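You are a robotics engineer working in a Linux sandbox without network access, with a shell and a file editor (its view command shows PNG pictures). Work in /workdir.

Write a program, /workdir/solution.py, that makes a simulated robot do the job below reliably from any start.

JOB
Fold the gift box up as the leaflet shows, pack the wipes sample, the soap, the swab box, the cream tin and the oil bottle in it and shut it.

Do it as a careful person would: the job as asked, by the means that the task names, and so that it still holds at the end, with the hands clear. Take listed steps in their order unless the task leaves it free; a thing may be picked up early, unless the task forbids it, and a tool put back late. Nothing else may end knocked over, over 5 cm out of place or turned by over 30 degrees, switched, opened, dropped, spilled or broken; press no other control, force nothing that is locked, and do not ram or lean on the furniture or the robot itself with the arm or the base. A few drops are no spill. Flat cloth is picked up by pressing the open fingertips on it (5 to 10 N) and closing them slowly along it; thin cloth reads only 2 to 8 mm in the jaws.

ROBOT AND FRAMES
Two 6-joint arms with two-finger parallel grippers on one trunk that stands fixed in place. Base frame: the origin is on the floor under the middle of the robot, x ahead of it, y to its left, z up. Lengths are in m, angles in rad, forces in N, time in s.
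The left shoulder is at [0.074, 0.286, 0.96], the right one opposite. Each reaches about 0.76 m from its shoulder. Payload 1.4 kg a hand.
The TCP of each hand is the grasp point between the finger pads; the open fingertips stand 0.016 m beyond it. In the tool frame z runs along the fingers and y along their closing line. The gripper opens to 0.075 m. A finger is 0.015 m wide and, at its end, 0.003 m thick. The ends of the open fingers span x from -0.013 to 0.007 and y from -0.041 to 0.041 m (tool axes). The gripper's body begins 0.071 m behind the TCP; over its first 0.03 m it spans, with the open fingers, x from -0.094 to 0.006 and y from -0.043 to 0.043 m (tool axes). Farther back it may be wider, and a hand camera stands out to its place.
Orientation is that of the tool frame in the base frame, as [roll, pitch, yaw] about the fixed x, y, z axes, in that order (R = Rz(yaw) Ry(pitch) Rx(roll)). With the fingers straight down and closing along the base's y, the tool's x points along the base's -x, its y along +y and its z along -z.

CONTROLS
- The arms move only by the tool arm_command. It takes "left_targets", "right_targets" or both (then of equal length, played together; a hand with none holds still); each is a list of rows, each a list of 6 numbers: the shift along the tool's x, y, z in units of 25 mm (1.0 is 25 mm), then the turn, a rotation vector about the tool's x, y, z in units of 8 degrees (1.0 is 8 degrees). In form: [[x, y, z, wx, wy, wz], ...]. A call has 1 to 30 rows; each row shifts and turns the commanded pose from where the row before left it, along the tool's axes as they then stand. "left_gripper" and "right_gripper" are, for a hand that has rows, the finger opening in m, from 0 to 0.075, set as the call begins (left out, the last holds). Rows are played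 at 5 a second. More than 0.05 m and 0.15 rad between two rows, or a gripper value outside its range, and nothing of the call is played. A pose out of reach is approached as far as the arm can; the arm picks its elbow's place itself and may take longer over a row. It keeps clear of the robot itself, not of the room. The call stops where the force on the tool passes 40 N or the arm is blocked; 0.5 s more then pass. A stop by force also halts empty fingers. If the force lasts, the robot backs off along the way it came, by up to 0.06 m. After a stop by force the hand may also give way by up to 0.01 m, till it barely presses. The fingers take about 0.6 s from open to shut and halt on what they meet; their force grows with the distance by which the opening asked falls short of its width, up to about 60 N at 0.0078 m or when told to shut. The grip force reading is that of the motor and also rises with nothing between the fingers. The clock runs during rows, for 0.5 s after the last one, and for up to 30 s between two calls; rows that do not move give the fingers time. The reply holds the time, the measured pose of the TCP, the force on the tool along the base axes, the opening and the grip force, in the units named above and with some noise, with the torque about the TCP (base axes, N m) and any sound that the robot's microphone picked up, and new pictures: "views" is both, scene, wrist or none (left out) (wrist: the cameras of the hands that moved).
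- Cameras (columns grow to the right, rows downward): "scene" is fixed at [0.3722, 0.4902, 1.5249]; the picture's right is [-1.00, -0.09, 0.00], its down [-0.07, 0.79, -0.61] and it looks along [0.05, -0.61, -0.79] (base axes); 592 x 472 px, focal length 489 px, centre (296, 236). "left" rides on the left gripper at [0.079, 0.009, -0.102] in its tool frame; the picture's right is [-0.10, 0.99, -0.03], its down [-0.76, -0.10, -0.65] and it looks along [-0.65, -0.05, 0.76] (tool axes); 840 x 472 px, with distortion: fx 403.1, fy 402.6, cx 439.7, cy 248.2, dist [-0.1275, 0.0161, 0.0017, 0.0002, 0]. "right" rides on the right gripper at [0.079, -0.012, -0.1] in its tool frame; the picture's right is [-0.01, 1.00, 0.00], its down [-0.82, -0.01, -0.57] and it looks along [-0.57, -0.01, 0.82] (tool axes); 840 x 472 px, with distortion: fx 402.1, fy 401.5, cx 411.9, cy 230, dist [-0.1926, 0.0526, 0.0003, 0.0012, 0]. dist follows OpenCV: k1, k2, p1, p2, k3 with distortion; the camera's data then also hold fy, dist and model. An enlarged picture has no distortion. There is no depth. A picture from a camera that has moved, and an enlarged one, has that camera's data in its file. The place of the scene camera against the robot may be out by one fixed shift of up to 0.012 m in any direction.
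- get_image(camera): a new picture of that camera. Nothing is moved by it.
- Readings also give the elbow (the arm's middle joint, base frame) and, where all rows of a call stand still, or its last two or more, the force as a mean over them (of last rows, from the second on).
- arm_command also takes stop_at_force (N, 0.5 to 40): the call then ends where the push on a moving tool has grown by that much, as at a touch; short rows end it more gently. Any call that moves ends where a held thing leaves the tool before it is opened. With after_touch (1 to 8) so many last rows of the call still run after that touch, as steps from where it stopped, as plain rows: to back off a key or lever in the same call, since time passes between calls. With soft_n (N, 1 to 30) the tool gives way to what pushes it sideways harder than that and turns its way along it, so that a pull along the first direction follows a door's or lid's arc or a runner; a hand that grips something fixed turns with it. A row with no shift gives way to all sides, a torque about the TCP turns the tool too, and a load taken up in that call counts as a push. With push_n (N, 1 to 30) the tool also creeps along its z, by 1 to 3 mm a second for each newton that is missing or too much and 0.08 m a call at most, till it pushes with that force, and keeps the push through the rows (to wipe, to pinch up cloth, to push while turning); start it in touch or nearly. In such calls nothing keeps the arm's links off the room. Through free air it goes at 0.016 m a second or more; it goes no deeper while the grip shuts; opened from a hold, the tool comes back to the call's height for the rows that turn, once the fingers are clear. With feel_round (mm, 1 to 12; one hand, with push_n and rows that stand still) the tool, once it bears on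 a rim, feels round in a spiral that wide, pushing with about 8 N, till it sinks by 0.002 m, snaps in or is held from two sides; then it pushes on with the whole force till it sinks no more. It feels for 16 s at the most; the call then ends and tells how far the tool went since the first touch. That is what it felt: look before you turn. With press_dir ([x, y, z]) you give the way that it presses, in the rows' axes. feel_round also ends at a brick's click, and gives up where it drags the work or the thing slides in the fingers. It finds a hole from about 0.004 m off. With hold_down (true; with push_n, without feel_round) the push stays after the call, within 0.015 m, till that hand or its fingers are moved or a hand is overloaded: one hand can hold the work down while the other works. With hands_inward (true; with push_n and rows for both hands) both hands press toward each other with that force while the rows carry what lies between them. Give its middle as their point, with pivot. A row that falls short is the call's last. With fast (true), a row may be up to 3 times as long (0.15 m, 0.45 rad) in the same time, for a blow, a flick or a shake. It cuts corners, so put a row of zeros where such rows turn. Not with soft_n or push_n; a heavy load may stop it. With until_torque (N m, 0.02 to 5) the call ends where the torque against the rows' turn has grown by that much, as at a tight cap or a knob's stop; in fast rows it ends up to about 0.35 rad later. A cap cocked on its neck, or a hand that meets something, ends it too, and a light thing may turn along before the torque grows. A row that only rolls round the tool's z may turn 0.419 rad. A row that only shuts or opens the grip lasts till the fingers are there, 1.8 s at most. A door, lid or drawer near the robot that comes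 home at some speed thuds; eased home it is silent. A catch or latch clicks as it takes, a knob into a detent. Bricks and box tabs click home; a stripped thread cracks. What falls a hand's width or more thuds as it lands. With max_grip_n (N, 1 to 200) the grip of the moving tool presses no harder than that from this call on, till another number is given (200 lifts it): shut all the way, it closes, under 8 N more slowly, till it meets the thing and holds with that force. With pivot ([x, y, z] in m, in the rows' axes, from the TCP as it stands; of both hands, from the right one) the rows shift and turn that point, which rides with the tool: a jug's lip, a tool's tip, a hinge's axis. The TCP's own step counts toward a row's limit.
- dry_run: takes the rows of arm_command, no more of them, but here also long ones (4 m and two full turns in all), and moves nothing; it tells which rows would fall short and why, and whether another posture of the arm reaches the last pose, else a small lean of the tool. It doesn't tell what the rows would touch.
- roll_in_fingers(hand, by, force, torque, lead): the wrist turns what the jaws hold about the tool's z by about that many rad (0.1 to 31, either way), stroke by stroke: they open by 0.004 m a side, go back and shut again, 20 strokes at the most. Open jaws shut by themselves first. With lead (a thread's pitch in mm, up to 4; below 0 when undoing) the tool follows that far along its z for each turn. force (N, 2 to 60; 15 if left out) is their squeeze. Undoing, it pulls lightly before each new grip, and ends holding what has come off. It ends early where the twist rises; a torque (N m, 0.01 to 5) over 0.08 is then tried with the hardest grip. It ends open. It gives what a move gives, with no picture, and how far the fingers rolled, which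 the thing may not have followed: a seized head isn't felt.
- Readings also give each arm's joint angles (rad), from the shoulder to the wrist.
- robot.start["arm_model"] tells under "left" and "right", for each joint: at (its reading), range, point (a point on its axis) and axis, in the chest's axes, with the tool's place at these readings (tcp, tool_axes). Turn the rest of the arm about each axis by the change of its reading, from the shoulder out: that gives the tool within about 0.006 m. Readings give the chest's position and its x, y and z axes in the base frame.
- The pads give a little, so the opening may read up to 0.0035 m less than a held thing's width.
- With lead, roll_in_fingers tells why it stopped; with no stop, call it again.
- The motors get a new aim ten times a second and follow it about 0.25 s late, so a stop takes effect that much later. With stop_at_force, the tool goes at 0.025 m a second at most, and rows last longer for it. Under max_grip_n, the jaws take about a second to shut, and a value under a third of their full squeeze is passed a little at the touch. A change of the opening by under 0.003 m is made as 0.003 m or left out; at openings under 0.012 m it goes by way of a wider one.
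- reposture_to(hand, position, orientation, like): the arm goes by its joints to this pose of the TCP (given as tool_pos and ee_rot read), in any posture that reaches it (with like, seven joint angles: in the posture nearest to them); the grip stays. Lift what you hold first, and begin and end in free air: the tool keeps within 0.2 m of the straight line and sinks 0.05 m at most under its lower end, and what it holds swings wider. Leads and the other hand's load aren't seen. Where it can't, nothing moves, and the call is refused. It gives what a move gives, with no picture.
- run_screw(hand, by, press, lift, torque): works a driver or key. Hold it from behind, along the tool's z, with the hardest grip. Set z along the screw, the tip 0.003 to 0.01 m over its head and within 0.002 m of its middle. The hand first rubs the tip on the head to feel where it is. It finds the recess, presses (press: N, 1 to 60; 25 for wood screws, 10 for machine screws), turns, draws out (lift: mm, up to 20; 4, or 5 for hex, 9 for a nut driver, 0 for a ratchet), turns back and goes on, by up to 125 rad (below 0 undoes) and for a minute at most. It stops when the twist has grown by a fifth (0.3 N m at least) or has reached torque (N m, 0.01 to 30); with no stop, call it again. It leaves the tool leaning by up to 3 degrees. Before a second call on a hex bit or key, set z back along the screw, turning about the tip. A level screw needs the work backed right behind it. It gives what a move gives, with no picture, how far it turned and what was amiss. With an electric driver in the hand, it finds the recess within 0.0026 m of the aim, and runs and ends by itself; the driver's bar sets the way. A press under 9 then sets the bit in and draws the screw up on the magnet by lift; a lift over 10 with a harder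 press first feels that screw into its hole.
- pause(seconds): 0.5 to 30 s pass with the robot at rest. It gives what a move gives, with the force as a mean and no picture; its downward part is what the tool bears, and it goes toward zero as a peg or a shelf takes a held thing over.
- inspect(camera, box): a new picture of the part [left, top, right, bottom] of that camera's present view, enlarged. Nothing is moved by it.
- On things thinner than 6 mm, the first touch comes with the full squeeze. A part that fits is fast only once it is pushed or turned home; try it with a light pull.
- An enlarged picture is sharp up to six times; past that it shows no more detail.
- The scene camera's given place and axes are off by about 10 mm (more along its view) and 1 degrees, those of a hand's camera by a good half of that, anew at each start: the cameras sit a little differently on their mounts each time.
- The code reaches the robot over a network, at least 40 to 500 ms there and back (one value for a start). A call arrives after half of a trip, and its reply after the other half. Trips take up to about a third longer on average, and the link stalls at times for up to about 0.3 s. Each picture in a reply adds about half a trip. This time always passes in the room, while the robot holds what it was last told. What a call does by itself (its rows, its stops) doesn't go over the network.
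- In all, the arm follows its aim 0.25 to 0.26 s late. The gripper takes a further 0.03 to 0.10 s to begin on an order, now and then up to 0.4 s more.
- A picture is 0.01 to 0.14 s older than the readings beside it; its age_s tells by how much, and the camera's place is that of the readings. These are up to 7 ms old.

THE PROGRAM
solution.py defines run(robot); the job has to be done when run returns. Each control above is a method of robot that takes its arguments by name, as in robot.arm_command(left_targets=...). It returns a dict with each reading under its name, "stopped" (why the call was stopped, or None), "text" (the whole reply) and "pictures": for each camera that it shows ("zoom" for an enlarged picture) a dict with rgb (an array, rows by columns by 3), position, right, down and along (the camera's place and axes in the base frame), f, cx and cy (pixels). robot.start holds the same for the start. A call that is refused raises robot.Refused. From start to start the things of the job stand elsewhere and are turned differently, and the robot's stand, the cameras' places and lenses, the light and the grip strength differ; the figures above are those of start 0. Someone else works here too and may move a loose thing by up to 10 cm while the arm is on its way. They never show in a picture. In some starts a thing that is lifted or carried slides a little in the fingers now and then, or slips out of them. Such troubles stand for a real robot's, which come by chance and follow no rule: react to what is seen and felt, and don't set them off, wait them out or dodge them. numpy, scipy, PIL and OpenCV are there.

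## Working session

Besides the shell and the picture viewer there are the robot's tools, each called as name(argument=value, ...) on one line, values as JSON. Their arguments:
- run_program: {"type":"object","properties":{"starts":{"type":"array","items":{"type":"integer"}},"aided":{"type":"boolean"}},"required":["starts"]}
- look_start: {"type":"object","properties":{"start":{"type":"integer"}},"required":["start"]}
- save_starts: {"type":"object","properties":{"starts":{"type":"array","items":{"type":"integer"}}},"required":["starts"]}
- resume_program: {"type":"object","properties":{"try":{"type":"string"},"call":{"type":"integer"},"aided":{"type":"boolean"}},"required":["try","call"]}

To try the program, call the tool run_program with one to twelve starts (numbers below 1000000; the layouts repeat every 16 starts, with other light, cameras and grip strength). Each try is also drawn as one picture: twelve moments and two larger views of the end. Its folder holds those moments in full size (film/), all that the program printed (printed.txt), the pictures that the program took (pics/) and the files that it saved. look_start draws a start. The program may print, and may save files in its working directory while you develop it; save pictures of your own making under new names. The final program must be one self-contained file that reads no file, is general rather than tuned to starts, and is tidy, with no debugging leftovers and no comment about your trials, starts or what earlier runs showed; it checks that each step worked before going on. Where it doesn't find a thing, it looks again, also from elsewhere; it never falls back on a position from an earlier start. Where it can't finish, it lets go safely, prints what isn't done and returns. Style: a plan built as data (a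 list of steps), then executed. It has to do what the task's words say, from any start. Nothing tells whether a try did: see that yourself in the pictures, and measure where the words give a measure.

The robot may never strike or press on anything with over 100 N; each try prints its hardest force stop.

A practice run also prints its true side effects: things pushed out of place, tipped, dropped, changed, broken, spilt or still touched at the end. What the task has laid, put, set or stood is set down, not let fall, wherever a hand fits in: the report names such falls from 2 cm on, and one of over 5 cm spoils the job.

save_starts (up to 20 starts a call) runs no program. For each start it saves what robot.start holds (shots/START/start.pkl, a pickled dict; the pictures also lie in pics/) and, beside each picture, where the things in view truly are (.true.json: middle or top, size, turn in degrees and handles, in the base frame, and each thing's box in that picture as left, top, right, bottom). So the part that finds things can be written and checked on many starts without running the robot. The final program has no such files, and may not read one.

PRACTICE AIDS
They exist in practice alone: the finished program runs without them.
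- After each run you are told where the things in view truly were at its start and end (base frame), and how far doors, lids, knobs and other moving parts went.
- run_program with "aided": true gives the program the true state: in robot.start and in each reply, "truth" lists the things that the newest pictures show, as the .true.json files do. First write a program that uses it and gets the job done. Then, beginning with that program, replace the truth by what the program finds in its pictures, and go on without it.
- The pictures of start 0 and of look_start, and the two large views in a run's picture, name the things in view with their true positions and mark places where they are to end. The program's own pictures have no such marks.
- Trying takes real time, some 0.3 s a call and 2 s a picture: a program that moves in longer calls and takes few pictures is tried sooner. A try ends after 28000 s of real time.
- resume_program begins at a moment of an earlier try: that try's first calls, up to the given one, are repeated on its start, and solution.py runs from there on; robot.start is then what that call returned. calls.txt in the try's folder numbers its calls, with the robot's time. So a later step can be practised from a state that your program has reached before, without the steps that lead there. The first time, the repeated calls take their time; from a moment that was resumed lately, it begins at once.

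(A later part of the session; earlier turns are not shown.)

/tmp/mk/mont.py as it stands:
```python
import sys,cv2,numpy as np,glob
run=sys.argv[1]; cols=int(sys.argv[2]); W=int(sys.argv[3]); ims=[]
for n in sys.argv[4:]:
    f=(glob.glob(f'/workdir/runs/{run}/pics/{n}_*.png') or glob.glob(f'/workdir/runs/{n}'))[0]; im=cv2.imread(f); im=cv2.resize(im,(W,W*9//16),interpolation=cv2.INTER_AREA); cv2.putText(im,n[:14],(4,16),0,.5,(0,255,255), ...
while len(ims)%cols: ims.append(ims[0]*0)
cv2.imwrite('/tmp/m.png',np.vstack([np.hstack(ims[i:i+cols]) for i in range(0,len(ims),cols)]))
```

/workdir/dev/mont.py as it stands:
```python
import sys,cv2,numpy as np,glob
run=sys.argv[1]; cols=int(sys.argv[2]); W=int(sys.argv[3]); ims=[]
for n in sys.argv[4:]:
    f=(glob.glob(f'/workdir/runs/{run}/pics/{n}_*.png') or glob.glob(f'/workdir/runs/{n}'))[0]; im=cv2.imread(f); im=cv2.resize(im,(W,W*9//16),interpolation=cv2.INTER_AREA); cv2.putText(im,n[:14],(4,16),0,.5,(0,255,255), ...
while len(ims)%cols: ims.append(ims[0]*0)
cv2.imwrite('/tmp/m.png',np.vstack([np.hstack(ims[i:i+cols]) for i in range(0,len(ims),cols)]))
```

```bash
cd /workdir && cat src/i_steps.py
```

```text
# ---------------------------------------------------------------- the plan

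@dataclass
class Fold:
    """A step that folds. It has worked once the panels have the angles it `needs` and `check` is met.

    It `leaves` them at about these angles, unless they `spring` back to those.
    """
    part: str
    what: str
    ways: callable
    leaves: dict
    needs: dict
    check: callable = None
    spring: dict = ()

    def done(self, job):
        folded = all(max(map(job.angles.get, np.atleast_1d(names))) >= angle for names, angle in self.needs.items())
        return folded and (not self.check or self.check(job))

    def do(self, job):
        job.work_on_box(job.prepare(self.ways), self.leaves, self.spring)


@dataclass
class Pack:
    part: str
    what: str

    def done(self, job):
        return job.packed(self.part)

    def do(self, job):
        job.pack(self.part)


TILTS, WIDE_TILTS, VEERS = (0, -15, 15), (0, -15, 15, -30, 30), (0, -30, 30)


def ways(knack, *choices, **terms):
    """Gives, for the panels' angles, the ways to do a knack with each mix of the choices."""
    return lambda angles: Ways(variants(partial(knack, angles), *choices), **terms)


def floor_holds(y, heading, lean):
    stances = variants(leaning, (heading - 40, heading, heading + 40), [lean], ALL_SPINS)
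    return variants(hold_down, HANDS, [(0, y, 2 * HALF_BOARD)], stances)


def side_steps(side):
    wall, ears = side + ' side', (side + ' front ear', side + ' back ear')

    def levers(angles):
        return ways(lever_side, [max(ears, key=angles.get)], HANDS, SPINS, (0, -12, 12, -24, 24), moved=wall)(angles)

    return [
        Fold(wall, 'bend an ear up', ways(nip_ear, ears, HANDS, SPINS, moved=wall, rests=ears), dict.fromkeys(ears, 10), {ears: 11}),
        Fold(wall, 'lever it up by that ear', levers, {wall: 33}, {wall: 18}),
        Fold(wall, 'stand it up', ways(partial(clamp_over, goal=112, moment=220, press=3, wait=8),
                                       [wall], HANDS, SPINS, (24, 15, 35), WIDE_TILTS, moved=wall), {wall: 62}, {wall: 52})]


def crease_step(wall):
    return Fold(wall + "'s crease", 'press it home', ways(partial(clamp_over, goal=133, moment=220, press=3, wait=22),
                                                          [wall], HANDS, SPINS, (0, 15, 35), WIDE_TILTS, moved=wall), {wall: 80}, {wall: 73})


def ear_step(ear):
    return Fold(ear, 'turn it in', ways(twist_ear, [ear], HANDS, SPINS, moved=ear), {ear: 93}, {ear: 82})


def front_steps():
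    wall, top, inner, ears = 'front wall', 'wall top', 'inner wall', ('left front ear', 'right front ear')
    holds = floor_holds(24, 90, 38)
    locked = dict.fromkeys((wall, top, inner, 'left side', 'right side', *ears), 89)
    return [
        Fold(wall, 'start its fold', ways(tip_box, ears, HANDS, SPINS, [48], rests=(wall, top, inner), lifts='floor'), {wall: 24}, {wall: 14}),
        Fold(wall, 'push it up', ways(partial(push_up, goal=91, reach=78, moment=250, wait=20),
                                      [wall], HANDS, ALL_SPINS, VEERS, holds=holds, moved=wall, lifts=wall), {wall: 50}, {wall: 38}),
        Fold(wall, 'bend its top over', ways(partial(clamp_over, goal=136, moment=370, press=14, wait=16, depth=2, squeeze=36, exactly=True),
                                             [top], HANDS, SPINS, [38], TILTS, moved=wall, lifts=wall), {wall: 44, top: 53}, {top: 41}),
        Fold(wall, 'tuck the inner wall in', ways(tuck_front, HANDS, SPINS, (90, 270), TILTS, holds=holds, moved=wall, lifts=wall),
             locked, {wall: 80, top: 50, inner: 50}, latched)]


def lid_step(part):
    return Fold(part, 'start the fold of the back wall, which lifts the lid off the table',
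                ways(tip_box, ('left back ear', 'right back ear'), HANDS, SPINS, [45], rests=('lid',), lifts='floor'),
                {'back wall': 18}, {'back wall': 10})


def wing_steps(wing):
    return [
        lid_step(wing),
        Fold(wing, 'start its fold', ways(partial(clamp_over, goal=108, moment=220, press=1, wait=3, depth=5, exactly=True),
                                          [wing], HANDS, SPINS, [40], WIDE_TILTS, moved='back wall'), {wing: 58}, {wing: 40}),
        Fold(wing, 'crease it', ways(partial(sweep_over, goal=165, wait=18),
                                     [wing], HANDS, SPINS, TILTS, moved='back wall', rests=('lid',), lifts='floor'), {wing: 98}, {wing: 88})]


def closings(angles):
    holds = variants(partial(tuck_flap, angles), HANDS, (90, 270), WIDE_TILTS)
    return ways(shut_lid, HANDS, SPINS, TILTS, holds=holds, moved='back wall', lifts='floor', turns='whhwhbhbbbb')(angles)


def lid_level(job):
    return job.angles['back wall'] + job.angles['lid'] > 173


def order_of_sides(job):
    """The handier side comes first, unless the other one points away from the robot: a flat blank cannot be turned."""
    left, right = (job.drag_needed(side_steps(side)[0].ways(FLAT)) for side in HANDS)
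    return HANDS if left + 700 * cos(job.place[2]) ** 3 < right else HANDS[::-1]


def make_plan(far, near):
    """The steps in the leaflet's order. Those for one part follow each other, and each makes the earlier ones needless."""
    back = 'back wall'
    return [
        *side_steps(far), *side_steps(near),
        *(crease_step(side + ' side') for side in (near, far)),
        *(ear_step(f'{side} {end} ear') for side in (far, near) for end in ('back', 'front')),
        *front_steps(),
        lid_step('flap'),
        Fold('flap', 'fold it in', ways(partial(clamp_over, goal=128, moment=340, press=3.5, wait=5),
                                        ['flap'], HANDS, SPINS, [35], TILTS, moved=back), {'flap': 63}, {'flap': 52}),
        *wing_steps(near + ' wing'), *wing_steps(far + ' wing'),
        Fold(back, 'push it up', ways(partial(push_up, goal=98, reach=135, moment=330, wait=15),
                                      [back], HANDS, ALL_SPINS, VEERS, holds=floor_holds(-10, -90, 30), moved=back, lifts=back), {back: 47}, {back: 36}),
        *(Pack(name, what) for what in ('pack it', 'put it back in its slot') for name in GIFTS),
        Fold('lid', 'shut it with the wings and the flap inside', closings, {back: 88, 'lid': 95, 'flap': 86},
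             {back: 82, 'lid': 80, 'flap': 30, 'left wing': 65, 'right wing': 65}, lid_level, {back: 52, 'lid': 52, 'flap': 55})]


def pending(job, steps):
    """The step of one part that is next, or None once the last has worked."""
    return next(iter(steps[max((i + 1 for i, step in enumerate(steps) if step.done(job)), default=0):]), None)


def execute(job, plan):
    """Works through the plan, looking after each step whether it has worked, and strikes out the parts that are done."""
    while plan:
        steps = list(takewhile(lambda step: step.part == plan[0].part, plan))
        for _ in range(8 + 3 * len(steps)):
            step = pending(job, steps)
            if step:
                print(f'{step.part}: {step.what}')
                job.attempt(step)
        if pending(job, steps):
            raise Lost('the step does not work')
        del plan[:len(steps)]


def run(robot):
    job, plan = Planner(robot), make_plan(*HANDS)
    try:
        job.persist(job.survey)
        plan = make_plan(*order_of_sides(job))
        execute(job, plan)
        print('The box is folded, packed and shut.')
    except Exception as reason:
        job.let_go()
        print(f'Giving up: {reason}. Not done: {", ".join(dict.fromkeys(step.part for step in plan))}.')
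    with suppress(Lost):
        job.persist(job.park)
```

```bash
cd /workdir && cat src/h_plan.py
```

```text
# ---------------------------------------------------------------- finding a way

@dataclass
class Ways:
    """The ways to do a knack: moves from `work` and, if there are any, one of the `holds` by the other hand.

    The knack moves the panel `moved` with all that hangs on it. The panels in `rests` need the table under them;
    the others that hang on `lifts` need room above.
    """
    work: list
    holds: list = ()
    moved: str = None
    rests: tuple = ()
    lifts: str = None
    turns: str = 'whh'

    def woven(self, work, hold):
        """The moves of both hands in one list; the first `turns` go to the work, the hold or both."""
        work, hold = iter(work), iter(hold)
        first = [replace(next(work), together=next(hold)) if who == 'b' else next(work if who == 'w' else hold) for who in self.turns]
        return [*first, *work, *hold]


def variants(knack, *choices):
    """The knack with each mix of the choices; the last choice changes most slowly."""
    return [knack(*choice[::-1]) for choice in product(*choices[::-1])]


def sampled(moves):
    """Keys that stand for the moves, and the hand's hull at each."""
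    keys, hulls, opening = [], [], 75
    for move in filter(lambda move: not move.unless, moves):
        opening = np.mean(move.holds) if move.holds else opening if move.opening is None else move.opening
        for key in move.keys:
            hull = carry(key.pose, hand_points(opening))
            if not keys or key is move.keys[-1] and np.any(key.force) or norm(hull - hulls[-1]).max() > (
                    12 if key is move.keys[-1] else 50):
                keys.append(key)
                hulls.append(hull)
    return keys, np.array(hulls)


def hull_of(moves):
    return sampled(moves)[1].reshape(-1, 3)


HAND_BLOCKS = np.array([[[0, -44, 150], [43, 50, 63]], [[0, 55, 124], [18, 46, 17]], [[0, -32, 74], [30, 38, 13]]])


def clears_box(moves, points):
    """Whether the body of the hand stays off the table and off these points of the box."""
    keys, hulls = sampled(moves)
    local = carry(inv(np.array([key.pose for key in keys])), points)
    touched = (np.abs(local[:, :, None] - HAND_BLOCKS[:, 0]) < HAND_BLOCKS[:, 1] + 5).all(-1).any()
    return not touched and hulls[:, hand_points(0)[:, 2] > 60, 2].min() > 8


def clears_walls(moves):
    """Whether the fingers stay within the walls of the box."""
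    points = hull_of(moves)
    return (np.abs(points[points[:, 2] < 54, :2] - [0, 3]) < [116, 61]).all()


def cheapest_ways(usable, turning, toll):
    """Costs of sliding the box from the first place of a grid to each, and the node before each on the way.

    `usable` tells for each grip at which places it works, and `turning` whether it can turn the box;
    the nodes of an added last layer are the box let go.
    """
    nodes = np.arange(usable.size + toll.size).reshape(-1, *toll.shape)
    gripped, free = nodes[:-1][usable], np.broadcast_to(nodes[-1], usable.shape)[usable]
    links = [(free, gripped, np.where(turning, 300., 500.)[gripped // toll.size]), (gripped, free, np.ones(len(free)))]
    for step in product((-1, 0, 1), repeat=3):
        both = usable & np.roll(usable, step, (1, 2, 3)) & (turning | (step[2] == 0))[:, None, None, None]
        links.append((np.roll(nodes[:-1], step, (1, 2, 3))[both], nodes[:-1][both],
                      np.broadcast_to(toll, both.shape)[both] + 20 * norm(step)))
    starts, ends, costs = (np.concatenate(column) for column in zip(*links))
    graph = csr_matrix((costs, (starts, ends)), (nodes.size, nodes.size))
    totals, before = dijkstra(graph, indices=usable.size, return_predecessors=True)
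    return totals[usable.size:], before


class Planner(Watcher):
    """Picks the way to do a knack, and first shifts the box or the gifts where there is no room for any."""

    def __init__(self, robot):
        super().__init__(robot)
        self.pinned, self.least_leeway, self.cramped = set(), 0, False

    def fixed_relief(self):
        return Relief(self.table, np.maximum(self.fixed, self.gift_heights(self.pinned & self.gifts.keys())))

    def margins(self, moves, frames, relief):
        """For the moves made in each of the frames: the leeway, roughly in degrees, and the arm's balls."""
        hand, (keys, hulls) = moves[0].hand, sampled(moves)
        joints = self.arms[hand].joints(frames[:, None] @ np.array([key.pose for key in keys]))
        pressed = np.reshape([key.pose[:3, 3] for key in keys if key.force[2] < -5], (-1, 3))
        footing = self.support[cells_of(carry(frames, pressed))].min(1, initial=999)
        margin = np.minimum(joint_room(joints).min(1) + 3 * self.cramped, footing / 3) - 3
        balls = np.zeros(joints.shape[:2] + (len(BALL_RADII), 3))
        live = margin > 0
        if live.any():
            turns = np.swapaxes(frames[live, :3, :3], 1, 2)
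            aims = strained(hand, joints[live], [key.force for key in keys] @ turns, [key.moment for key in keys] @ turns)
            balls[live] = arm_balls(hand, joints[live])
            margin[live] = np.min([
                margin[live], joint_room(aims).min(1), trunk_room(balls[live]).min(1) / 2 - 5,
                trunk_room(arm_balls(hand, aims)).min(1) / 2 - 5,
                relief.gap(carry(frames[live], hulls.reshape(-1, 3))).min(1) / 2 - 2,
                relief.gap(balls[live][:, :, OF_FOREARM]).min((1, 2)) / 2 - 25], 0)
        return margin, balls

    def berth(self, frames, points):
        """How far the points, in each of the frames, stay from the small things that are no part of the job."""
        return distance_to((self.fixed > 0) & (distance_to(self.fixed > 160) > 70))[cells_of(carry(frames, points))].min(1)

    def best_ways(self, ways, frames, relief):
        """For each frame, the greatest leeway, and the first moves that have it or have enough."""
        still = box_points(self.angles, [name for name in PANELS if not hangs_on(name, ways.moved)])
        holds = [(hold, *self.margins(hold, frames, relief)) for hold in ways.holds if clears_box(hold, still)]
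        found = [(np.full(len(frames), -1.), None)]
        for moves in filter(lambda moves: clears_box(moves, still), ways.work):
            margin, balls = self.margins(moves, frames, relief)
            if not ways.holds:
                found.append((margin, moves))
            for hold, its_margin, its_balls in holds:
                both = np.minimum(margin, its_margin)
                live = both > 0
                if hold[0].hand != moves[0].hand and live.any():
                    for key in range(its_balls.shape[1]):
                        both[live] = np.minimum(both[live], arms_apart(balls[live], its_balls[live, key:key + 1]).min(1))
                        live = both > 0
                    found.append((both, ways.woven(moves, hold)))
        margins = np.array([margin for margin, _ in found])
        feet = [(0, 0), PANELS[ways.moved or 'floor'].hinge, *(corner * .7 for name in ways.rests for corner in PANELS[name].outline)]
        footing = self.support[cells_of(carry(frames, np.pad(feet, ((0, 0), (0, 1)))))].min(1)
        lifted = [name for name in PANELS if hangs_on(name, ways.lifts) and not any(hangs_on(name, rest) for rest in ways.rests)]
        headroom = carry(frames, box_points(self.angles, lifted))[..., 0].min(1) - 190 if lifted else footing
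        berth = self.berth(frames, box_points(self.angles)[::2]) + (15 if self.cramped else -36)
        leeway = np.min([margins.max(0), footing / 2, headroom / 2, berth / 3], 0)
        return leeway, [found[i][1] for i in np.minimum(margins, 7).argmax(0)]

    def drag_needed(self, ways):
        """How far the flat blank would have to be dragged for one of the ways."""
        spots = grid_round(self.place, 240, 30).reshape(-1, 2)
        leeway, _ = self.best_ways(ways, self.on_table(np.c_[spots, np.full(len(spots), self.place[2])]), self.fixed_relief())
        return norm(spots - self.place[:2])[leeway > 2].min(initial=600)

    def grips(self):
        """Knacks that take hold of the box and slide it along a way. From a half-shut lid the hand leans away."""
        walls = [name for name in ('left side', 'right side') if self.angles[name] > 52]
        stances = ((0, 0), (0, -20), (0, 20)) if self.angles['lid'] < 20 else ((-34, 10), (-30, 16), (-20, 22), (-20, 33), (-20, 42))
        grips = [partial(slide_box, self.angles, *choice, *stance) for *choice, stance in product(walls, HANDS, SPINS, stances)]
        spots = () if self.angles['front wall'] > 80 else (-30, 50, 150) if self.angles['front wall'] < 10 else (50, 150)
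        return grips + [partial(drag_blank, *choice) for choice in product(HANDS, spots, ALL_SPINS)]

    def slide_for(self, leeway, relief):
        """Moves that slide the box to or toward a place where there is leeway, and its poses on the way."""
        steps = [np.fft.fftfreq(count, 1 / count) * step for count, step in ((27, 20), (41, 20), (36, 10))]
        places = self.place + np.stack(np.meshgrid(*steps, indexing='ij'), -1)
        free = (np.abs(places[..., :2] - [370, 140]) < [170, 310]).all(-1) | (norm(places - self.place) < 30)
        frames, points = self.on_table(places), box_points(self.angles)
        few, to_gifts = points[::4], distance_to(self.gift_heights(self.loose_gifts()) > 0)

        def room_at(some):
            placed, footing = carry(some, few), self.support[cells_of(carry(some, [points.mean(0), [0, 0, 0]]))]
            to_robot = np.where(placed[..., 2] > 792, placed[..., 0] - TRUNK[0] - 39, norm(placed[..., :2]) - COLUMN_RADIUS - 25)
            return np.min([relief.gap(placed).min(1) - 15, to_robot.min(1), footing.min(1) - 50], 0)

        room, toll = in_batches(room_at, frames[free]), np.zeros(free.shape)
        toll[free] = 120 * in_batches(lambda some: to_gifts[cells_of(carry(some, few))].min(1) < 15, frames[free]) - 5 * np.minimum(room, 0)
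        free[free] = room >= min(0, room[0] - 3)
        grips = [grip for grip in self.grips() if clears_box(grip([at()]), points)]
        usable = np.zeros((len(grips), *free.shape), bool)
        for i, grip in enumerate(grips):
            usable[i][free] = in_batches(lambda some: self.margins(grip([at()]), some, relief)[0], frames[free]) > 2
        costs, before = cheapest_ways(usable, np.array([grip.func is slide_box for grip in grips], bool), toll)
        frames, order = frames.reshape(-1, 4, 4), np.argsort(costs)[1:np.isfinite(costs).sum()]
        node, best = None, np.inf
        for first in range(0, len(order), 250):
            some = order[first:first + 250]
            if costs[some[0]] > best:
                break
            margin = leeway(frames[some])
            rating = np.where(margin > 1.5, costs[some] + 50 * np.maximum(7 - margin, 0), np.inf)
            if rating.min() < best:
                node, best = usable.size + some[rating.argmin()], rating.min()
        if node is None:
            raise NoRoom('there is no room for it')
        path = [node]
        while before[path[0]] != usable.size:
            path.insert(0, before[path[0]])
        leg = np.array(path[:np.argmax(np.array(path) >= usable.size)])
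        way = frames[leg % free.size]
        return grips[leg[0] // free.size](list(inv(self.box) @ way)), way

    def grasps(self, name, relief=None):
        """The hand, spin, tilt and step of each way to take a gift, the best first."""
        gift, relief, frame = GIFTS[name], relief or self.relief(but=[name]), self.on_table(self.gifts[name])
        grasps = product(HANDS, range(0, 360, 30 if gift.round else 180), range(-44, 45, 11), [0] if gift.round else (0, -15, 15))
        rated = [(self.margins(take(gift, *grasp), frame[None], relief)[0][0], grasp) for grasp in grasps]
        return [grasp for margin, grasp in sorted(rated, key=lambda way: np.abs(way[1][2:]).sum() / 4 - min(way[0], 8)) if margin > 0]

    def gifts_near(self, points):
        return [name for name in self.loose_gifts()
                if name not in self.pinned and GIFTS[name].gap(carry(inv(self.on_table(self.gifts[name])), points)).min() < 9]

    def carry_gift(self, name, grasp, moves, frame, place):
        """Takes a gift after a last look at it, sets it down by these moves and sees that it lies at its new place."""
        gift, hand = GIFTS[name], grasp[0]
        self.perform(take(gift, *grasp)[:1], self.on_table(self.gifts[name]))
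        self.confirm(name, hand)
        source = self.gifts[name]
        try:
            self.perform(take(gift, *grasp)[1:], self.on_table(source))
            self.perform(moves, frame)
        except Mishap:
            if gift.held[0] < self.driver.opening(hand) < gift.held[1]:
                self.perform(put(gift, *grasp), self.on_table(source))
            raise
        self.gifts[name] = place
        self.confirm(name, hand)

    def put_aside(self, name, keep_off, outward=1):
        """Moves a gift away from these points; one that cannot be moved counts as fixed for the rest of the step."""
        gift, relief = GIFTS[name], self.relief(but=[name])
        places = self.chance.uniform([200, -600, -180], [620, 780, 180], (16000, 3))
        places = places[((self.support > 45) & (distance_to(marked(keep_off)) > 60) & (distance_to(self.fixed > 0) > 50))[cells_of(places)]]
        frames = self.on_table(places)
        clear = relief.gap(carry(frames, np.r_[along_edges(gift.outline, 20, 1)[0], [[0, 0, 0]]])).min(1)
        merit = (outward * np.minimum(norm(places[:, :2] - [370, 120]), 500) - .5 * norm(places[:, :2] - self.gifts[name][:2])
                 + 4 * np.minimum(clear, 30) + 3 * np.minimum(self.berth(frames, gift.points), 80)
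                 - 3 * np.maximum(norm(np.abs(places[:, :2]) - SHOULDER['left'][:2, 3]), 460))
        for grasp in self.grasps(name):
            good = (self.margins(put(gift, *grasp[:3]), frames, relief)[0] > 5) & (clear > 12)
            if good.any():
                place = places[good][merit[good].argmax()]
                return self.carry_gift(name, grasp, put(gift, *grasp[:3]), self.on_table(place), place)
        self.pinned.add(name)

    def make_room(self, moves, way):
        """Puts aside the gifts that these moves or the box on its way would meet, and tells whether there were any."""
        swept = np.r_[carry(self.box, hull_of(moves)), carry(way, box_points(self.angles)).reshape(-1, 3)]
        near = self.gifts_near(swept)
        for name in sorted(near, key=lambda name: -len(self.grasps(name))):
            self.put_aside(name, swept[swept[:, 2] < self.table + 60])
        return bool(near)

    def shift_box(self, leeway, relief):
        moves, way = self.slide_for(leeway, relief)
        pinned = len(self.pinned)
        self.make_room(moves, way)
        if len(self.pinned) == pinned:
            self.work_on_box(moves)
            self.move_box(place_of(way[-1]))

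    def prepare(self, make_ways):
        """The moves of a way that works, once all has been shifted for it."""
        for _ in range(15):
            ways, relief = make_ways(self.angles), self.fixed_relief()
            (margin,), (moves,) = self.best_ways(ways, self.box[None], relief)
            if margin <= self.least_leeway:
                self.shift_box(lambda frames: self.best_ways(ways, frames, relief)[0] - self.least_leeway, relief)
            elif not self.make_room(moves, self.box):
                return moves
            self.look()
        raise Mishap('the box does not come to a good place')

    def clear_round(self, name, points):
        """Takes the other gifts away from these points, or else the box."""
        near = set(self.gifts_near(points)) - {name}
        for other in near:
            self.put_aside(other, points)
        if not near:
            gaps = distance_to(marked(points))
            self.shift_box(lambda frames: gaps[cells_of(carry(frames, box_points(self.angles)))].min(1) / 2 - 12, self.fixed_relief())
            self.look()

    def draw_near(self, name):
        """Drags a gift toward the strip where the hands reach best, or first clears the way for that."""
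        gift, (x, y, _) = GIFTS[name], self.gifts[name]
        shift, frame = np.array([370 - x, 250 * np.sign(y) - y]), at(x, y, self.table)
        shift *= min(1, 90 / norm(shift))
        way = np.linspace(self.gift_points(name), self.gift_points(name) + [*shift, 0], 9)[1:].reshape(-1, 3)
        drags = variants(partial(drag_gift, gift, shift), HANDS, variants(leaning, range(0, 360, 20), (15, 24, 32, 42, 52, 60), ALL_SPINS))

        def best_drag(relief):
            leeway = np.array([self.margins(moves, frame[None], relief)[0][0] for moves in drags])
            return leeway.max() > 0 and drags[leeway.argmax()]

        free = best_drag(self.relief(but=[name]))
        moves = free or best_drag(Relief(self.table, self.fixed))
        if free and set(self.gifts_near(way)) <= {name}:
            self.perform(moves, frame)
            self.search(name, self.gifts.pop(name)[:2] + shift)
        elif moves:
            self.clear_round(name, np.r_[way, carry(frame, hull_of(moves))])

    def uncover(self, name):
        """The ways to take a gift, once neither its place nor the box nor the other gifts keep the hands from it."""
        for _ in range(5):
            grasps = self.grasps(name)
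            if grasps:
                return grasps
            grasps = self.grasps(name, self.fixed_relief())
            if grasps:
                self.clear_round(name, carry(self.on_table(self.gifts[name]), hull_of(take(GIFTS[name], *grasps[0]))))
            else:
                self.draw_near(name)
        raise Mishap(f'the {name} cannot be got at')

    def work_on_box(self, moves, leaves=(), spring=()):
        """Makes the moves, unless a look on arrival shows that the box has been moved."""
        self.make_way(moves, self.box)
        self.do(moves[0], self.box)
        self.confirm_box(moves[0].hand)
        try:
            for move in moves[1:]:
                self.do(move, self.box)
        finally:
            self.expected, self.feared = dict(leaves), dict(spring)

    def packed(self, name):
        """Whether a gift lies in the box: in its slot, or else where no hand can take it."""
        if not self.in_box(name):
            return False
        off = GIFTS[name].shift(GIFTS[name].slot, place_of(inv(self.box) @ self.on_table(self.gifts[name])))
        return norm(off) < 25 or not self.grasps(name)

    def pack(self, name):
        x, y, yaw = GIFTS[name].slot
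        slot = at(x, y, 2 * HALF_BOARD) @ rz(yaw)
        pairs = []

        def ways(_):
            firsts = {(grasp[0], grasp[2]): grasp for grasp in reversed(self.uncover(name))}
            pairs[:] = [(grasp, put(GIFTS[name], hand, spin, tilt, frame=slot)) for (hand, tilt), grasp in firsts.items() for spin in SPINS]
            return Ways([moves for _, moves in pairs if clears_walls(moves)])

        if name not in self.gifts:
            self.search(name, self.place)
        if self.packed(name):
            return
        try:
            moves = self.prepare(ways)
        except NoRoom:
            self.put_aside(name, carry(self.box, box_points(self.angles)), outward=-1)
            moves = self.prepare(ways)
        self.carry_gift(name, next(grasp for grasp, its in pairs if its is moves), moves, self.box, place_of(self.box @ slot))

    def attempt(self, step):
        self.pinned = set()
        if self.angles['front wall'] < 70:
            self.driver.clicks = 0
        try:
            step.do(self)
            self.least_leeway, self.cramped, self.missed = 0, False, {}
        except TROUBLES as mishap:
            print(f'  trouble: {mishap}')
            self.least_leeway = 4 * isinstance(mishap, OutOfReach)
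            self.cramped |= isinstance(mishap, NoRoom)
            self.let_go()
        self.persist(self.look)
```

```bash
cd /workdir && cat src/gg_watch.py; ls runs/133_start181/pics | grep png | sort -n | awk -F_ '$1>=900' | tr '\n' ' '; echo; sed -n '905,975p' runs/133_start181/calls.txt | awk '{printf "%s:%s:%s ", $1,$2,substr($4,1,3)}'
```

```text
# ---------------------------------------------------------------- looking

class Watcher(Worker):
    """Finds out where things are."""

    def __init__(self, robot):
        super().__init__(robot)
        self.lenses = {hand: View(robot.start['pictures'][hand], hand, self.driver.read(hand)) for hand in HANDS}
        self.views, self.sightings, self.missed = [], [], {}

    def picture(self, hand):
        reply = self.driver.robot.get_image(camera=hand)
        read = read_pose(reply, hand) if hand + '_tool_pos' in reply else self.driver.read(hand)
        other_arm = arm_balls(OTHER[hand], self.driver.joints(OTHER[hand]))
        return self.corrected(View(reply['pictures'][hand], hand, read, self.driver.opening(hand), other_arm))

    def corrected(self, view):
        view.pose = self.arms[view.hand].true_camera(view.read, view.given)
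        return view

    def lookouts(self, hand, middle, heights, count):
        """Poses round a spot that the hand is free to take, and the joint angles for them."""
        low, high = [-400, -400, heights[0], -180, 0, -180], [400, 400, heights[1], 180, 50, 180]
        x, y, z, way, lean, roll = self.chance.uniform(low, high, (count, 6)).T
        poses = at(middle[0] + x, middle[1] + y, self.table + z) @ rz(way) @ ry(lean) @ rz(roll)
        joints = self.arms[hand].joints(poses)
        free = joint_room(joints) > 4
        room = partial(self.room_for, hand, other_joints=self.driver.joints(OTHER[hand]), relief=self.relief())
        free[free] = in_batches(room, joints[free]) > 30
        return poses[free], joints[free]

    def take_watch(self, hand, points, eyes=()):
        """Moves a hand to where its camera sees the points well, from another side than the eyes; gives the camera's place."""
        middle, lens = points.mean(0), self.lenses[hand]
        poses, joints = self.lookouts(hand, middle, (130, 330), 16000)
        if not len(poses):
            raise Mishap('there is no place to look from')
        cameras = (poses @ inv(lens.read) @ lens.given)[:, :3, 3]
        rays = (cameras - middle) / norm(cameras - middle)[:, None]
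        merit = (2 * in_sight(lens, poses, points).mean(1) - norm(cameras - middle) / 600 + np.minimum(rays[:, 2], .88)
                 - np.abs(joints - self.driver.joints(hand)).max(1) / 700)
        for eye in eyes:
            merit -= rays @ (eye - middle) / norm(eye - middle)
        if len(eyes) % 2:
            merit -= 2 * shadowed(eyes[-1], points, arm_balls(hand, joints)).mean(1)
        other_arm = arm_balls(OTHER[hand], self.driver.joints(OTHER[hand]))
        best = max(np.argsort(-merit)[:60], key=lambda i: merit[i] - 2 * np.mean(
            behind_trunk(cameras[i], points) | shadowed(cameras[i], points, other_arm) & len(eyes) % 2))
        self.travel(hand, joints[best])
        return cameras[best]

    def look_round(self, hand, middle):
        """A view of the table round this spot."""
        self.take_watch(hand, np.c_[grid_round(np.array(middle), 150, 60).reshape(-1, 2), np.full(36, self.table)])
        return self.picture(hand)

    def spot_blank(self):
        """Finds the blank by the scene camera or else by looking round, and makes sure of it by a hand camera."""
        self.place, self.fixed = None, np.where(MAP_XY[..., 0] < 480, 150, TALLEST).astype(np.float32)
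        self.park()
        views = [View(reply['pictures']['scene']) for reply in (self.driver.robot.start, self.driver.robot.get_image(camera='scene'))]
        for hand, y in product(HANDS, (None, 250, None, 100, 400)):
            guess, _ = find_blank(views, self.table)
            self.park(OTHER[hand])
            view = self.look_round(hand, (370, y) if y else carry(self.on_table(guess), [[0, 50, 0]])[0, :2])
            views.append(view)
            for veer, place in product((0, -20, 20, -40, 40), (guess, find_blank([view], self.table)[0])):
                found = camera_on_blank(view, inv(self.on_table(place) @ at(y=50) @ rz(veer) @ at(y=-50)) @ view.pose, 90)
                if found:
                    self.place = place_of(view.pose @ inv(found[0]))
                    return
        raise Mishap('the flat box is not to be seen')

    def blank_cells(self):
        return stamp(empty_map(), carry(self.box, np.pad(BLANK, ((0, 0), (0, 1)))), 1)

    def sight_blank(self, hand, count, heights, share):
        """Takes pictures of the blank from postures that differ as much as they can."""
        self.park(OTHER[hand])
        poses, joints = self.lookouts(hand, carry(self.box, [[0, 50, 0]])[0], heights, 50000)
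        shown = in_sight(self.lenses[hand], poses, carry(self.box, along_edges(BLANK, 30, 4)[0])).mean(1)
        merit = np.minimum(shown, share) - norm(poses[:, :2, 3] - self.place[:2]) / 3000
        joints = joints[np.argsort(-merit)[:max(20, len(poses) // 9)]]
        taken = [joints_for(hand, view.read) for view, _, _ in self.sightings if view.hand == hand]
        chosen = []
        for _ in range(min(count, len(joints))):
            apart = norm((joints[:, None] - np.array(taken + chosen or [joints.mean(0)])) * [1, 1, 1, 1.5, 2, .7]).min(1)
            chosen.append(joints[apart.argmax() if taken or chosen else apart.argmin()])
        while chosen:
            self.travel(hand, chosen.pop(np.abs(np.array(chosen) - self.driver.joints(hand)).max(1).argmin()))
            self.note_blank(self.picture(hand))

    def note_blank(self, view):
        self.views.append(view)
        found = camera_on_blank(view, inv(self.box) @ view.pose)
        if found:
            self.sightings.append((view, *found))
            self.place, self.table = calibrate(self.arms, self.sightings, self.place, self.table)

    def map_table(self):
        self.support, _ = map_room(list(map(self.corrected, self.views)), self.table, self.blank_cells(), [])
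        self.gifts, self.fixed = {}, empty_map()
        for name in sorted(GIFTS, key=lambda name: GIFTS[name].tint is None):
            others = [] if GIFTS[name].tint else list(self.gifts.values())
            self.seek(name, self.views, *((np.mean(others, 0), 330) if others else (self.place, 700)), .22)
        self.support, self.fixed = map_room(self.views, self.table, self.blank_cells(), list(map(self.gift_points, self.gifts)))

    def survey(self):
        """Finds the blank, the gifts and all else on the table, and gauges the arms and cameras by the blank."""
        self.spot_blank()
        self.fixed[self.blank_cells() > 0] = 0
        self.views, self.sightings = [], []
        for hand, outward in zip(HANDS, (1, -1)):
            self.sight_blank(hand, 5, (120, 300), .65)
            for x, y in ((330, 260), (480, 330), (370, 420)):
                self.views.append(self.look_round(hand, (x, carry(self.box, [[0, 50, 0]])[0, 1] + outward * y)))
        if min(sum(view.hand == hand for view, _, _ in self.sightings) for hand in HANDS) < 2:
            raise Mishap('the flat box has not been seen well enough')
        self.map_table()
        for hand in reversed(HANDS):
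            self.sight_blank(hand, 5, (45, 130), .45)
        self.map_table()

    def hidden(self, view, points):
        return behind_robot(view, points) | behind_panels(view.pose[:3, 3], points, placed_panels(self.box, self.angles))

    def seek(self, name, views, middle, reach, least=.3):
        """Notes the place of a gift if the views show it near this spot, and tells whether they do."""
        taken = np.maximum(self.fixed, self.gift_heights(self.gifts.keys() - {name})) > 0
        images = [(view, tints(view)) for view in views]
        spot = partial(spot_gift, GIFTS[name], images, self.table, hidden=self.hidden, taken=shrunk(taken, 5) | (self.support < -30))
        rough, _ = spot(grid_round(middle, reach, CELL), range(0, 360, 20))
        place, match = spot(grid_round(rough, 66, 1.5), range(-180, 180, 3))
        if match > least:
            self.gifts[name] = place
        return match > least

    def newly_missed(self, name, place):
        """Notes that a glance has missed a thing; that counts for nothing where a closer search has found it since the last miss."""
        former, self.missed[name] = self.missed.get(name, np.inf), place
        return norm((place - former)[:2]) > 14

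    def confirm(self, name, hand):
        """Checks by the camera of the hand above a gift that it lies there; a shallow view tells little of its distance."""
        former, view = self.gifts[name], self.picture(hand)
        seen = self.seek(name, [view], former, 60, .17)
        x, y, z = np.r_[former[:2], self.table] - view.pose[:3, 3]
        sight, doubt = rz(atan2(y, x))[:3, :3], np.hypot([2 - 4 * np.hypot(x, y) / z, 2, 3], 5)
        shift = GIFTS[name].shift(former, self.gifts[name]) @ sight
        seen = seen and norm(shift / doubt) < 3.5
        if not seen and self.newly_missed(name, former):
            self.search(name, self.gifts.pop(name))
            raise Mishap(f'the {name} is not where it was')
        self.gifts[name] = former + seen * sight @ (shift * (5 / doubt) ** 2)

    def search(self, name, first):
        """Looks for a lost gift all over the table, beginning at this place."""
        spots = sorted(product((300, 480), range(-350, 700, 200)), key=lambda spot: norm(spot - first[:2]))
        for middle in [first[:2], first[:2], self.place[:2], *spots]:
            hand = 'left' if middle[1] > 0 else 'right'
            self.park(OTHER[hand])
            view = self.look_round(hand, middle)
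            if self.seek(name, [view], np.array(middle), 250):
                self.take_watch(hand, self.gift_points(name))
                if self.seek(name, [view, self.picture(hand)], self.gifts.pop(name), 60, .33):
                    return
        raise Mishap(f'the {name} is not to be found')

    def box_fit(self, views, place, scatter=35):
        likely = [np.r_[place, [changes.get(name, self.angles[name]) for name in FLAT]] for changes in (self.expected, self.feared, {})]
        return BoxFit(views, self.table, likely, self.chance, scatter)

    def track(self, views):
        """Notes where the views show the box. Gives its angles, how well it agrees with the views, and whether that is beyond doubt."""
        found = self.box_fit(views, self.place).best()
        if found[0] < .45:
            found = max(found, self.box_fit(views, self.box_fit(views, self.place, 100).roughly()).best(), key=lambda fit: fit[0])
        agreement, state, sure = found
        if agreement > 0:
            self.move_box(state[:3])
        return dict(zip(FLAT, state[3:])), agreement, sure

    def confirm_box(self, hand):
        """Checks by the camera of the hand above the box that it lies there, and corrects its place for that hand."""
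        fit = self.box_fit([self.picture(hand)], self.place)
        fit.spreads[:3] = 4, 4, .7
        states = np.array([fit.polished(state)[0] for state in (fit.slid(fit.likely[0]), fit.likely[0])])
        state = states[fit.rating(states).argmax()]
        seen = norm((state[:3] - self.place) * [1, 1, 2]) < 14
        if not seen and self.newly_missed('box', self.place):
            raise Mishap('the box has been moved')
        if seen and fit.agreement(state) > .5:
            self.move_box(state[:3])

    def look(self):
        """Finds anew where the box lies, how it is folded and where the gifts in and near it are."""
        angles = {**self.angles, **self.expected}
        points = np.r_[self.chance.choice(box_points(angles), 35), self.chance.choice(box_points(angles, self.expected or PANELS), 25)]
        views, eyes = [], []
        for turn in range(4):
            for hand in sorted(HANDS, key=lambda hand: self.driver.read(hand)[2, 3]):
                eyes.append(self.take_watch(hand, carry(self.box, points), eyes))
            views = views[-2:] + [self.picture(hand) for hand in HANDS]
            angles, agreement, sure = self.track(views)
            if agreement > .45 and (sure or turn):
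                break
        if agreement < .1:
            raise Mishap('the box does not lie on the table as it should')
        self.angles, self.expected, self.feared = angles, {}, {}
        for name, former in list(self.gifts.items()):
            if self.seek(name, views, former, 150, .42) and norm((self.gifts[name] - former)[:2]) < 15:
                self.gifts[name] = former
903_left.png 916_left.png 921_left.png 922_right.png 928_left.png 937_left.png 942_left.png 943_right.png 948_left.png 958_left.png 963_left.png 964_right.png 967_left.png 977_left.png 978_right.png 983_right.png 995_left.png 996_right.png 999_right.png 1004_right.png 1007_right.png 1012_left.png 1017_right.png 1020_right.png 1023_right.png 1028_left.png 1029_right.png 1040_right.png 1043_right.png 1049_left.png 1054_right.png 1057_right.png 1062_left.png 1065_left.png 1071_right.png 1074_right.png 1079_left.png 1084_right.png 1089_left.png 1092_left.png 1096_left.png 1099_left.png 1102_left.png 1105_left.png 1108_left.png 1113_left.png 1114_right.png 1119_left.png 1120_right.png 1125_left.png 1126_right.png 1131_left.png 1132_right.png 1137_left.png 1138_right.png 1143_left.png 1144_right.png 1150_left.png 1151_right.png 1156_left.png 1157_right.png 1162_left.png 1163_right.png 1168_left.png 1169_right.png 
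905:2110.4:arm 906:2112.3:arm 907:2114.8:arm 908:2115.5:rep 909:2117.4:arm 910:2118.2:rep 911:2118.3:get 912:2118.5:get 913:2125.6:arm 914:2126.4:rep 915:2130.8:arm 916:2131.6:rep 917:2131.7:get 918:2134.4:arm 919:2135.6:arm 920:2138.8:arm 921:2140.2:arm 922:2145.0:arm 923:2145.8:rep 924:2146.5:rep 925:2153.1:arm 926:2153.9:rep 927:2156.0:arm 928:2156.8:rep 929:2156.9:get 930:2157.1:get 931:2162.7:arm 932:2163.5:rep 933:2163.6:get 934:2170.1:arm 935:2170.8:rep 936:2174.2:arm 937:2175.0:rep 938:2175.1:get 939:2176.5:arm 940:2177.3:rep 941:2177.4:get 942:2182.1:arm 943:2182.9:rep 944:2185.6:arm 945:2186.4:rep 946:2186.5:get 947:2189.2:arm 948:2190.0:rep 949:2193.2:arm 950:2193.9:rep 951:2194.0:get 952:2197.7:arm 953:2198.5:rep 954:2198.6:get 955:2201.1:arm 956:2201.9:rep 957:2202.0:get 958:2204.8:arm 959:2205.6:rep 960:2209.8:arm 961:2210.6:rep 962:2210.6:get 963:2210.8:get 964:2220.0:arm 965:2220.8:rep 966:2226.8:arm 967:2227.6:rep 968:2230.2:arm 969:2233.0:arm 970:2234.8:arm 971:2241.3:arm 972:2242.2:rep 973:2242.2:get 974:2243.5:arm 975:2244.2:rep 
```

```bash
cd /workdir && python dev/mont.py 133_start181 4 480 983 995 996 999 1004 1007 1012 1017 1020 1023 1028 1029 1040 1043 1049 1054 1057 1062 1065 1071 1074 1079 1084 1089 1092 1096 1099 1102 1105 1108 1113 1114; cat src/eg_gifts.py; grep -n "def take" -A48 src/f_ops.py; cat src/g_job.py
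```

```text
# ---------------------------------------------------------------- the gifts

@dataclass
class Gift:
    """`slot` is its x, y and yaw in the box, `brim` the height of its outline, `tint` its colour or None for white."""
    size: tuple
    brim: float
    slot: tuple
    tint: tuple
    hue_leeway: float
    outline: np.ndarray = None

    def __post_init__(self):
        if self.outline is None:
            self.outline = mirrored([(1, -1), (1, 1)]) * self.size[:2] / 2

    @property
    def points(self):
        return np.array([(x, y, z) for z in (0, self.size[2]) for x, y in self.outline])

    @property
    def round(self):
        return self.size[0] == self.size[1]

    @property
    def held(self):
        """The openings of a hand that holds it, also when it lay on its side."""
        return self.size[2] - 5, self.size[1] + 4

    def shift(self, start, end):
        """The change of x, y and yaw between two of its places, but for turns that make no difference."""
        x, y, yaw = np.subtract(end, start)
        return np.array([x, y, 0 if self.round else wrap(2 * yaw) / 2])

    def gap(self, points):
        """How far these points, given in its own frame, are from it."""
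        return norm(np.maximum(np.abs(points) - np.multiply(self.size, [.5, .5, 1]), 0))


GIFTS = {
    'wipes sample': Gift((72, 52, 22), 14, (-77, 3, 90), (-.05, .39), .1),
    'soap': Gift((60, 40, 20), 19, (-11, -23, 0), (.055, .38), .1),
    'swab box': Gift((70, 34, 18), 17, (-4, 30, 0), (-.2, -.15), .15),
    'cream tin': Gift((48, 48, 18), 18, (72, 27, 90), None, 0, rz(np.arange(0, 360, 20))[:, :2, 0] * 22),
    'oil bottle': Gift((76, 34, 18), 14, (66, -25, 0), (.28, .35), .15, mirrored([(17, -38), (17, 22), (8, 24), (8, 38)])[::-1, ::-1]),
}


def gift_votes(gift, seen, cell):
    """For the tints on a grid: up to 1 where they look like the gift, down to -1 where they do not."""
    tint, light = np.nan_to_num(seen[..., :2]), np.nan_to_num(seen[..., 2], nan=9)
    surroundings = cv2.morphologyEx(light, cv2.MORPH_OPEN, np.ones((int(30 / cell) * 2 + 1,) * 2))
    votes = white = np.clip(np.minimum((.11 - norm(tint)) / .04, (light - surroundings - .14) / .08), -1, 1)
    if gift.tint:
        along, across = np.moveaxis(tint @ rz(atan2(*gift.tint[::-1]))[:2, :2], -1, 0)
        votes = np.clip(np.minimum((along / norm(gift.tint) - .5) / .2, 1.1) - (across / gift.hue_leeway) ** 2, -1, 1)
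        votes = np.where(cv2.dilate(np.uint8(votes > .5), disc(16 / cell)), np.maximum(votes, white), votes)
    votes = cv2.morphologyEx(np.where(light < 9, votes, -1), cv2.MORPH_CLOSE, disc(5 / cell))
    return np.where(light < 9, votes, np.nan)


def spot_gift(gift, images, table, grid, yaws, hidden, taken):
    """The place on the grid where the (view, tints) best show the gift, and how well they do."""
    points, cell = np.dstack([grid, np.full(grid.shape[:2], table + 12)]), grid[1, 0, 0] - grid[0, 0, 0]
    votes, edges, weights = 0, 0, .03
    for view, image in images:
        foot, top = (from_above(view, image, table + z, grid) for z in (4, gift.brim))
        vote = np.min([gift_votes(gift, seen, cell) for seen in ([foot, top] if gift.tint else [top])], 0)
        shown = ~np.isnan(vote)
        shown[shown] = ~hidden(view, points[shown])
        distance = norm(points - view.pose[:3, 3])
        weight = shown * ((view.pose[2, 3] - table) / distance) ** 3 * np.minimum(view.focal[0] / distance, 1.5)
        votes, edges, weights = votes + np.nan_to_num(vote) * weight, edges + edges_of(top, .045) * weight, weights + weight
    free = ~taken[cells_of(grid)]
    return best_match(np.where(free, votes / weights, -1), free * edges / weights, grid, gift.outline, [0] if gift.round else yaws, 8)


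def grid_round(place, reach, cell):
    steps = np.arange(-reach, reach + 1, cell)
    return place[:2] + np.stack(np.meshgrid(steps, steps, indexing='ij'), -1)
433:def take(gift, hand, spin, tilt, step):
434-    grasp, width = grasp_of(gift, spin, tilt, step), gift.size[1]
435-    return [
436-        *reach_in(hand, grasp, width + 22, exactly=True),
437-        Move(hand, at(), [Key(grasp)] * 5, opening=0, squeeze=8, holds=gift.held),
438-        Move(hand, at(), [Key(at(z=65) @ grasp)], holds=gift.held)]
439-
440-
441-def put(gift, hand, spin, tilt, step=0, frame=at()):
442-    grasp, width = grasp_of(gift, spin, tilt, step), gift.size[1]
443-    return [
444-        Move(hand, frame, [Key(at(z=65) @ grasp)], holds=gift.held, arrive=True),
445-        Move(hand, frame, [Key(at(z=z) @ grasp) for z in (30, 18, 9, 4, 1)] + [Key(grasp, down(1.5))], holds=gift.held),
446-        Move(hand, frame, [Key(grasp)] * 3 + [Key(at(z=70) @ grasp)], opening=width + 6)]
# ---------------------------------------------------------------- the worker

PARKED = {'left': np.array([60., 5, 5, 80, 0, 0]), 'right': np.array([-60., 5, 5, 80, 0, 0])}
LADEN_HAND = np.r_[hand_points(75), [[0, -38, 0], [0, 0, 0], [0, 38, 0]]]


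class Worker:
    """Knows where things are, and moves the arms among them."""

    def __init__(self, robot):
        self.driver = Driver(robot)
        self.arms = {hand: Arm(hand) for hand in HANDS}
        self.trims = {hand: np.zeros(3) for hand in HANDS}
        self.sunk = 0
        self.chance = np.random.default_rng(0)
        self.table = 740.
        self.place = None
        self.angles = dict(FLAT)
        self.expected, self.feared = {}, {}
        self.gifts = {}
        self.fixed = empty_map()
        self.support = empty_map()

    @property
    def box(self):
        return self.on_table(self.place)

    def on_table(self, places):
        return at(places[..., 0], places[..., 1], self.table) @ rz(places[..., 2])

    def gift_points(self, name):
        return carry(self.on_table(self.gifts[name]), GIFTS[name].points)

    def in_box(self, name):
        return name in self.gifts and (np.abs(carry(inv(self.box), self.gift_points(name))[:, :2]) < [128, 72]).all()

    def loose_gifts(self):
        return [name for name in self.gifts if not self.in_box(name)]

    def move_box(self, place):
        """Notes a new place for the box and what is in it."""
        for name in list(filter(self.in_box, self.gifts)):
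            self.gifts[name] = place_of(self.on_table(place) @ inv(self.box) @ self.on_table(self.gifts[name]))
        self.place = place

    def gift_heights(self, names):
        heights = empty_map()
        for name in names:
            stamp(heights, self.gift_points(name)[:len(GIFTS[name].outline)], GIFTS[name].size[2])
        return heights

    def relief(self, but=()):
        heights = np.maximum(self.fixed, self.gift_heights(self.gifts.keys() - but))
        if self.place is not None:
            points = carry(self.box, np.r_[box_points(self.angles), box_points({**self.angles, **self.expected})])
            raised = empty_map()
            np.maximum.at(raised, cells_of(points), points[:, 2] - self.table - 2 * HALF_BOARD)
            heights = np.maximum(heights, cv2.morphologyEx(raised, cv2.MORPH_CLOSE, np.ones((5, 5))))
        return Relief(self.table, heights)

    def room_for(self, hand, joints, other_joints, relief):
        """The least gap between the arm and the room, the trunk or the other arm."""
        arm, balls = self.arms[hand], arm_balls(hand, joints)
        hull = carry(arm.mount() @ hand_pose(hand, joints + arm.errors[:6]), LADEN_HAND)
        return np.min([relief.gap(hull).min(-1) - 8, hull[..., 2].min(-1) - self.table,
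                       relief.gap(balls[..., OF_FOREARM, :]).min(-1) - 45, trunk_room(balls) - 5,
                       arms_apart(balls, arm_balls(OTHER[hand], other_joints)) - 15], 0)

    def route(self, hand, goal):
        """Joint angles along a free way to the goal."""
        start, other, relief = self.driver.joints(hand), self.driver.joints(OTHER[hand]), self.relief()
        ends, shares = np.array([start, goal]), np.linspace(0, 1, 13)[1:, None]
        end_room, end_tips = self.room_for(hand, ends, other, relief), hand_pose(hand, ends)[:, :3, 3]
        via, found = ends.mean(0), []
        for count, spread in ((1, 0), (60, 12), (200, 30), (100, 8)):
            vias = via + self.chance.normal(0, spread, (count, 1, 6))
            vias = vias[(joint_room(vias[:, 0]) > 2) | (count == 1)]
            ways = np.concatenate([start + (vias - start) * shares, vias + (goal - vias) * shares], 1)
            from_ends = norm(hand_pose(hand, ways)[..., None, :3, 3] - end_tips)
            wanted = np.minimum((end_room - 3 + from_ends / 4).min(-1), 30)
            lack = np.maximum(wanted - self.room_for(hand, ways, other, relief), 0).sum(1)
            found += zip(20 * lack + norm(np.diff(ways, axis=1)).sum(1), lack, vias[:, 0], ways)
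            _, least, via, way = min(found, key=lambda entry: entry[0])
            if least == 0:
                break
        return way

    def rows_along(self, hand, way):
        """Rows that follow the joint angles in strides as long as allowed."""
        way = np.r_[[self.driver.joints(hand)], way]
        fine = np.array([np.interp(np.linspace(0, 1, 241), np.linspace(0, 1, len(way)), joint) for joint in way.T]).T
        poses = hand_pose(hand, fine)
        steps = to_vector(inv(poses[:-1]) @ poses[1:])
        effort = np.r_[0, np.maximum(norm(steps[:, :3]) / 36, norm(steps[:, 3:]) / 7).cumsum()]
        marks = np.linspace(0, effort[-1], int(effort[-1]) + 2)[1:-1]
        return self.driver.rows_through(hand, [*poses[np.searchsorted(effort, marks)], poses[-1]], 46, 8.5)

    def travel(self, hand, goal, opening=75):
        self.driver.play({hand: self.rows_along(hand, self.route(hand, goal))}, **grip_of(hand, opening))
        self.driver.anchor(hand)
        self.trims[hand] = np.zeros(3)

    def park(self, *hands):
        for hand in hands or HANDS:
            if np.abs(self.driver.joints(hand) - PARKED[hand]).max() > 1:
                self.travel(hand, PARKED[hand])

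    def rows_of(self, move, frame):
        keys = [key.placed(at(*self.trims[move.hand]) @ frame) for key in move.keys]
        poses = [self.arms[move.hand].command(key.pose, key.force, key.moment) for key in keys]
        return self.driver.rows_through(move.hand, poses, move.stride, move.swing)

    def tips(self, hand):
        return self.arms[hand].true_pose(self.driver.read(hand))[:3, 3]

    def miss(self, move, frame):
        return (frame @ move.keys[-1].pose)[:3, 3] - self.tips(move.hand)

    def close_in(self, moves, frame):
        """Trims the commands till each hand truly stands at the last key of its move."""
        for _ in range(4):
            amiss = [move for move in moves if norm(self.miss(move, frame)) > 1.5]
            for move in amiss:
                self.trims[move.hand] = np.clip(self.trims[move.hand] + .8 * self.miss(move, frame), -12, 12)
            if amiss:
                self.driver.play({move.hand: self.rows_of(replace(move, keys=move.keys[-1:] * 3), frame) for move in amiss})

    def await_hold(self, hand, least, most):
        """Gives the fingers time for as long as they still close, and checks their opening."""
        former = np.inf
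        while most < self.driver.opening(hand) < former - .3:
            former = self.driver.opening(hand)
            self.driver.play({hand: [self.driver.commanded[hand]]}, 1)
        if not least < self.driver.opening(hand) <= most:
            raise Mishap('the fingers do not hold what they should')

    def do(self, move, frame):
        if move.unless and move.unless(self):
            return
        height, parts = self.tips(move.hand)[2], [part for part in (move, move.together) if part]
        if move.arrive:
            self.travel(move.hand, self.arms[move.hand].joints(frame @ move.keys[0].pose), move.opening)
        else:
            paths = {part.hand: self.rows_of(part, frame) for part in parts}
            self.driver.play(paths, move.wait, move.loosely, move.snaps, **grip_of(move.hand, move.opening, move.squeeze))
        self.sunk = height - self.tips(move.hand)[2]
        if move.holds:
            self.await_hold(move.hand, *move.holds)
        if move.check and not move.check(self):
            raise Mishap('the card does not give way')
        self.close_in([part for part in parts if part.exactly], frame)
        if move.locates:
            across = (frame @ move.keys[-1].pose)[:3, 0] * [1, 1, 0]
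            self.move_box(self.place - across * (self.miss(move, frame) @ across))

    def make_way(self, moves, frame):
        """Takes the other arm out of the way of the hand that moves first."""
        hand = moves[0].hand
        poses = frame @ np.array([key.pose for move in moves if move.hand == hand for key in move.keys])
        other = arm_balls(OTHER[hand], self.driver.joints(OTHER[hand]))
        if arms_apart(arm_balls(hand, self.arms[hand].joints(poses)), other).min() < 60 or (
                other[0, 2] < self.table + 190 and all(move.hand == hand for move in moves)):
            self.park(OTHER[hand])

    def perform(self, moves, frame):
        self.make_way(moves, frame)
        for move in moves:
            self.do(move, frame)

    def persist(self, deed):
        """Tries a few times what the job cannot go on without."""
        for _ in range(3):
            try:
                return deed()
            except TROUBLES as mishap:
                print(f'  trouble: {mishap}')
                self.let_go()
        raise Lost('the trouble does not go away')

    def let_go(self):
        """Takes the load off each hand that is low, opens it a little and draws it out along its fingers."""
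        for hand in HANDS:
            pose = self.driver.read(hand)
            if pose[2, 3] < self.table + 120:
                pose = at(z=14 * (self.driver.opening(hand) < .8)) @ pose
                with suppress(Mishap):
                    self.driver.play({hand: self.driver.rows_through(hand, [pose], 10)})
                joints = np.clip(joints_for(hand, at(z=[0, 0, 10, 30]) @ pose @ at(z=[0, 0, 35, 60])), *(JOINT_RANGE * .99))
                with suppress(Mishap):
                    self.driver.play({hand: self.driver.rows_through(hand, hand_pose(hand, joints), 15)},
                                     **grip_of(hand, self.driver.opening(hand) + 16))
```

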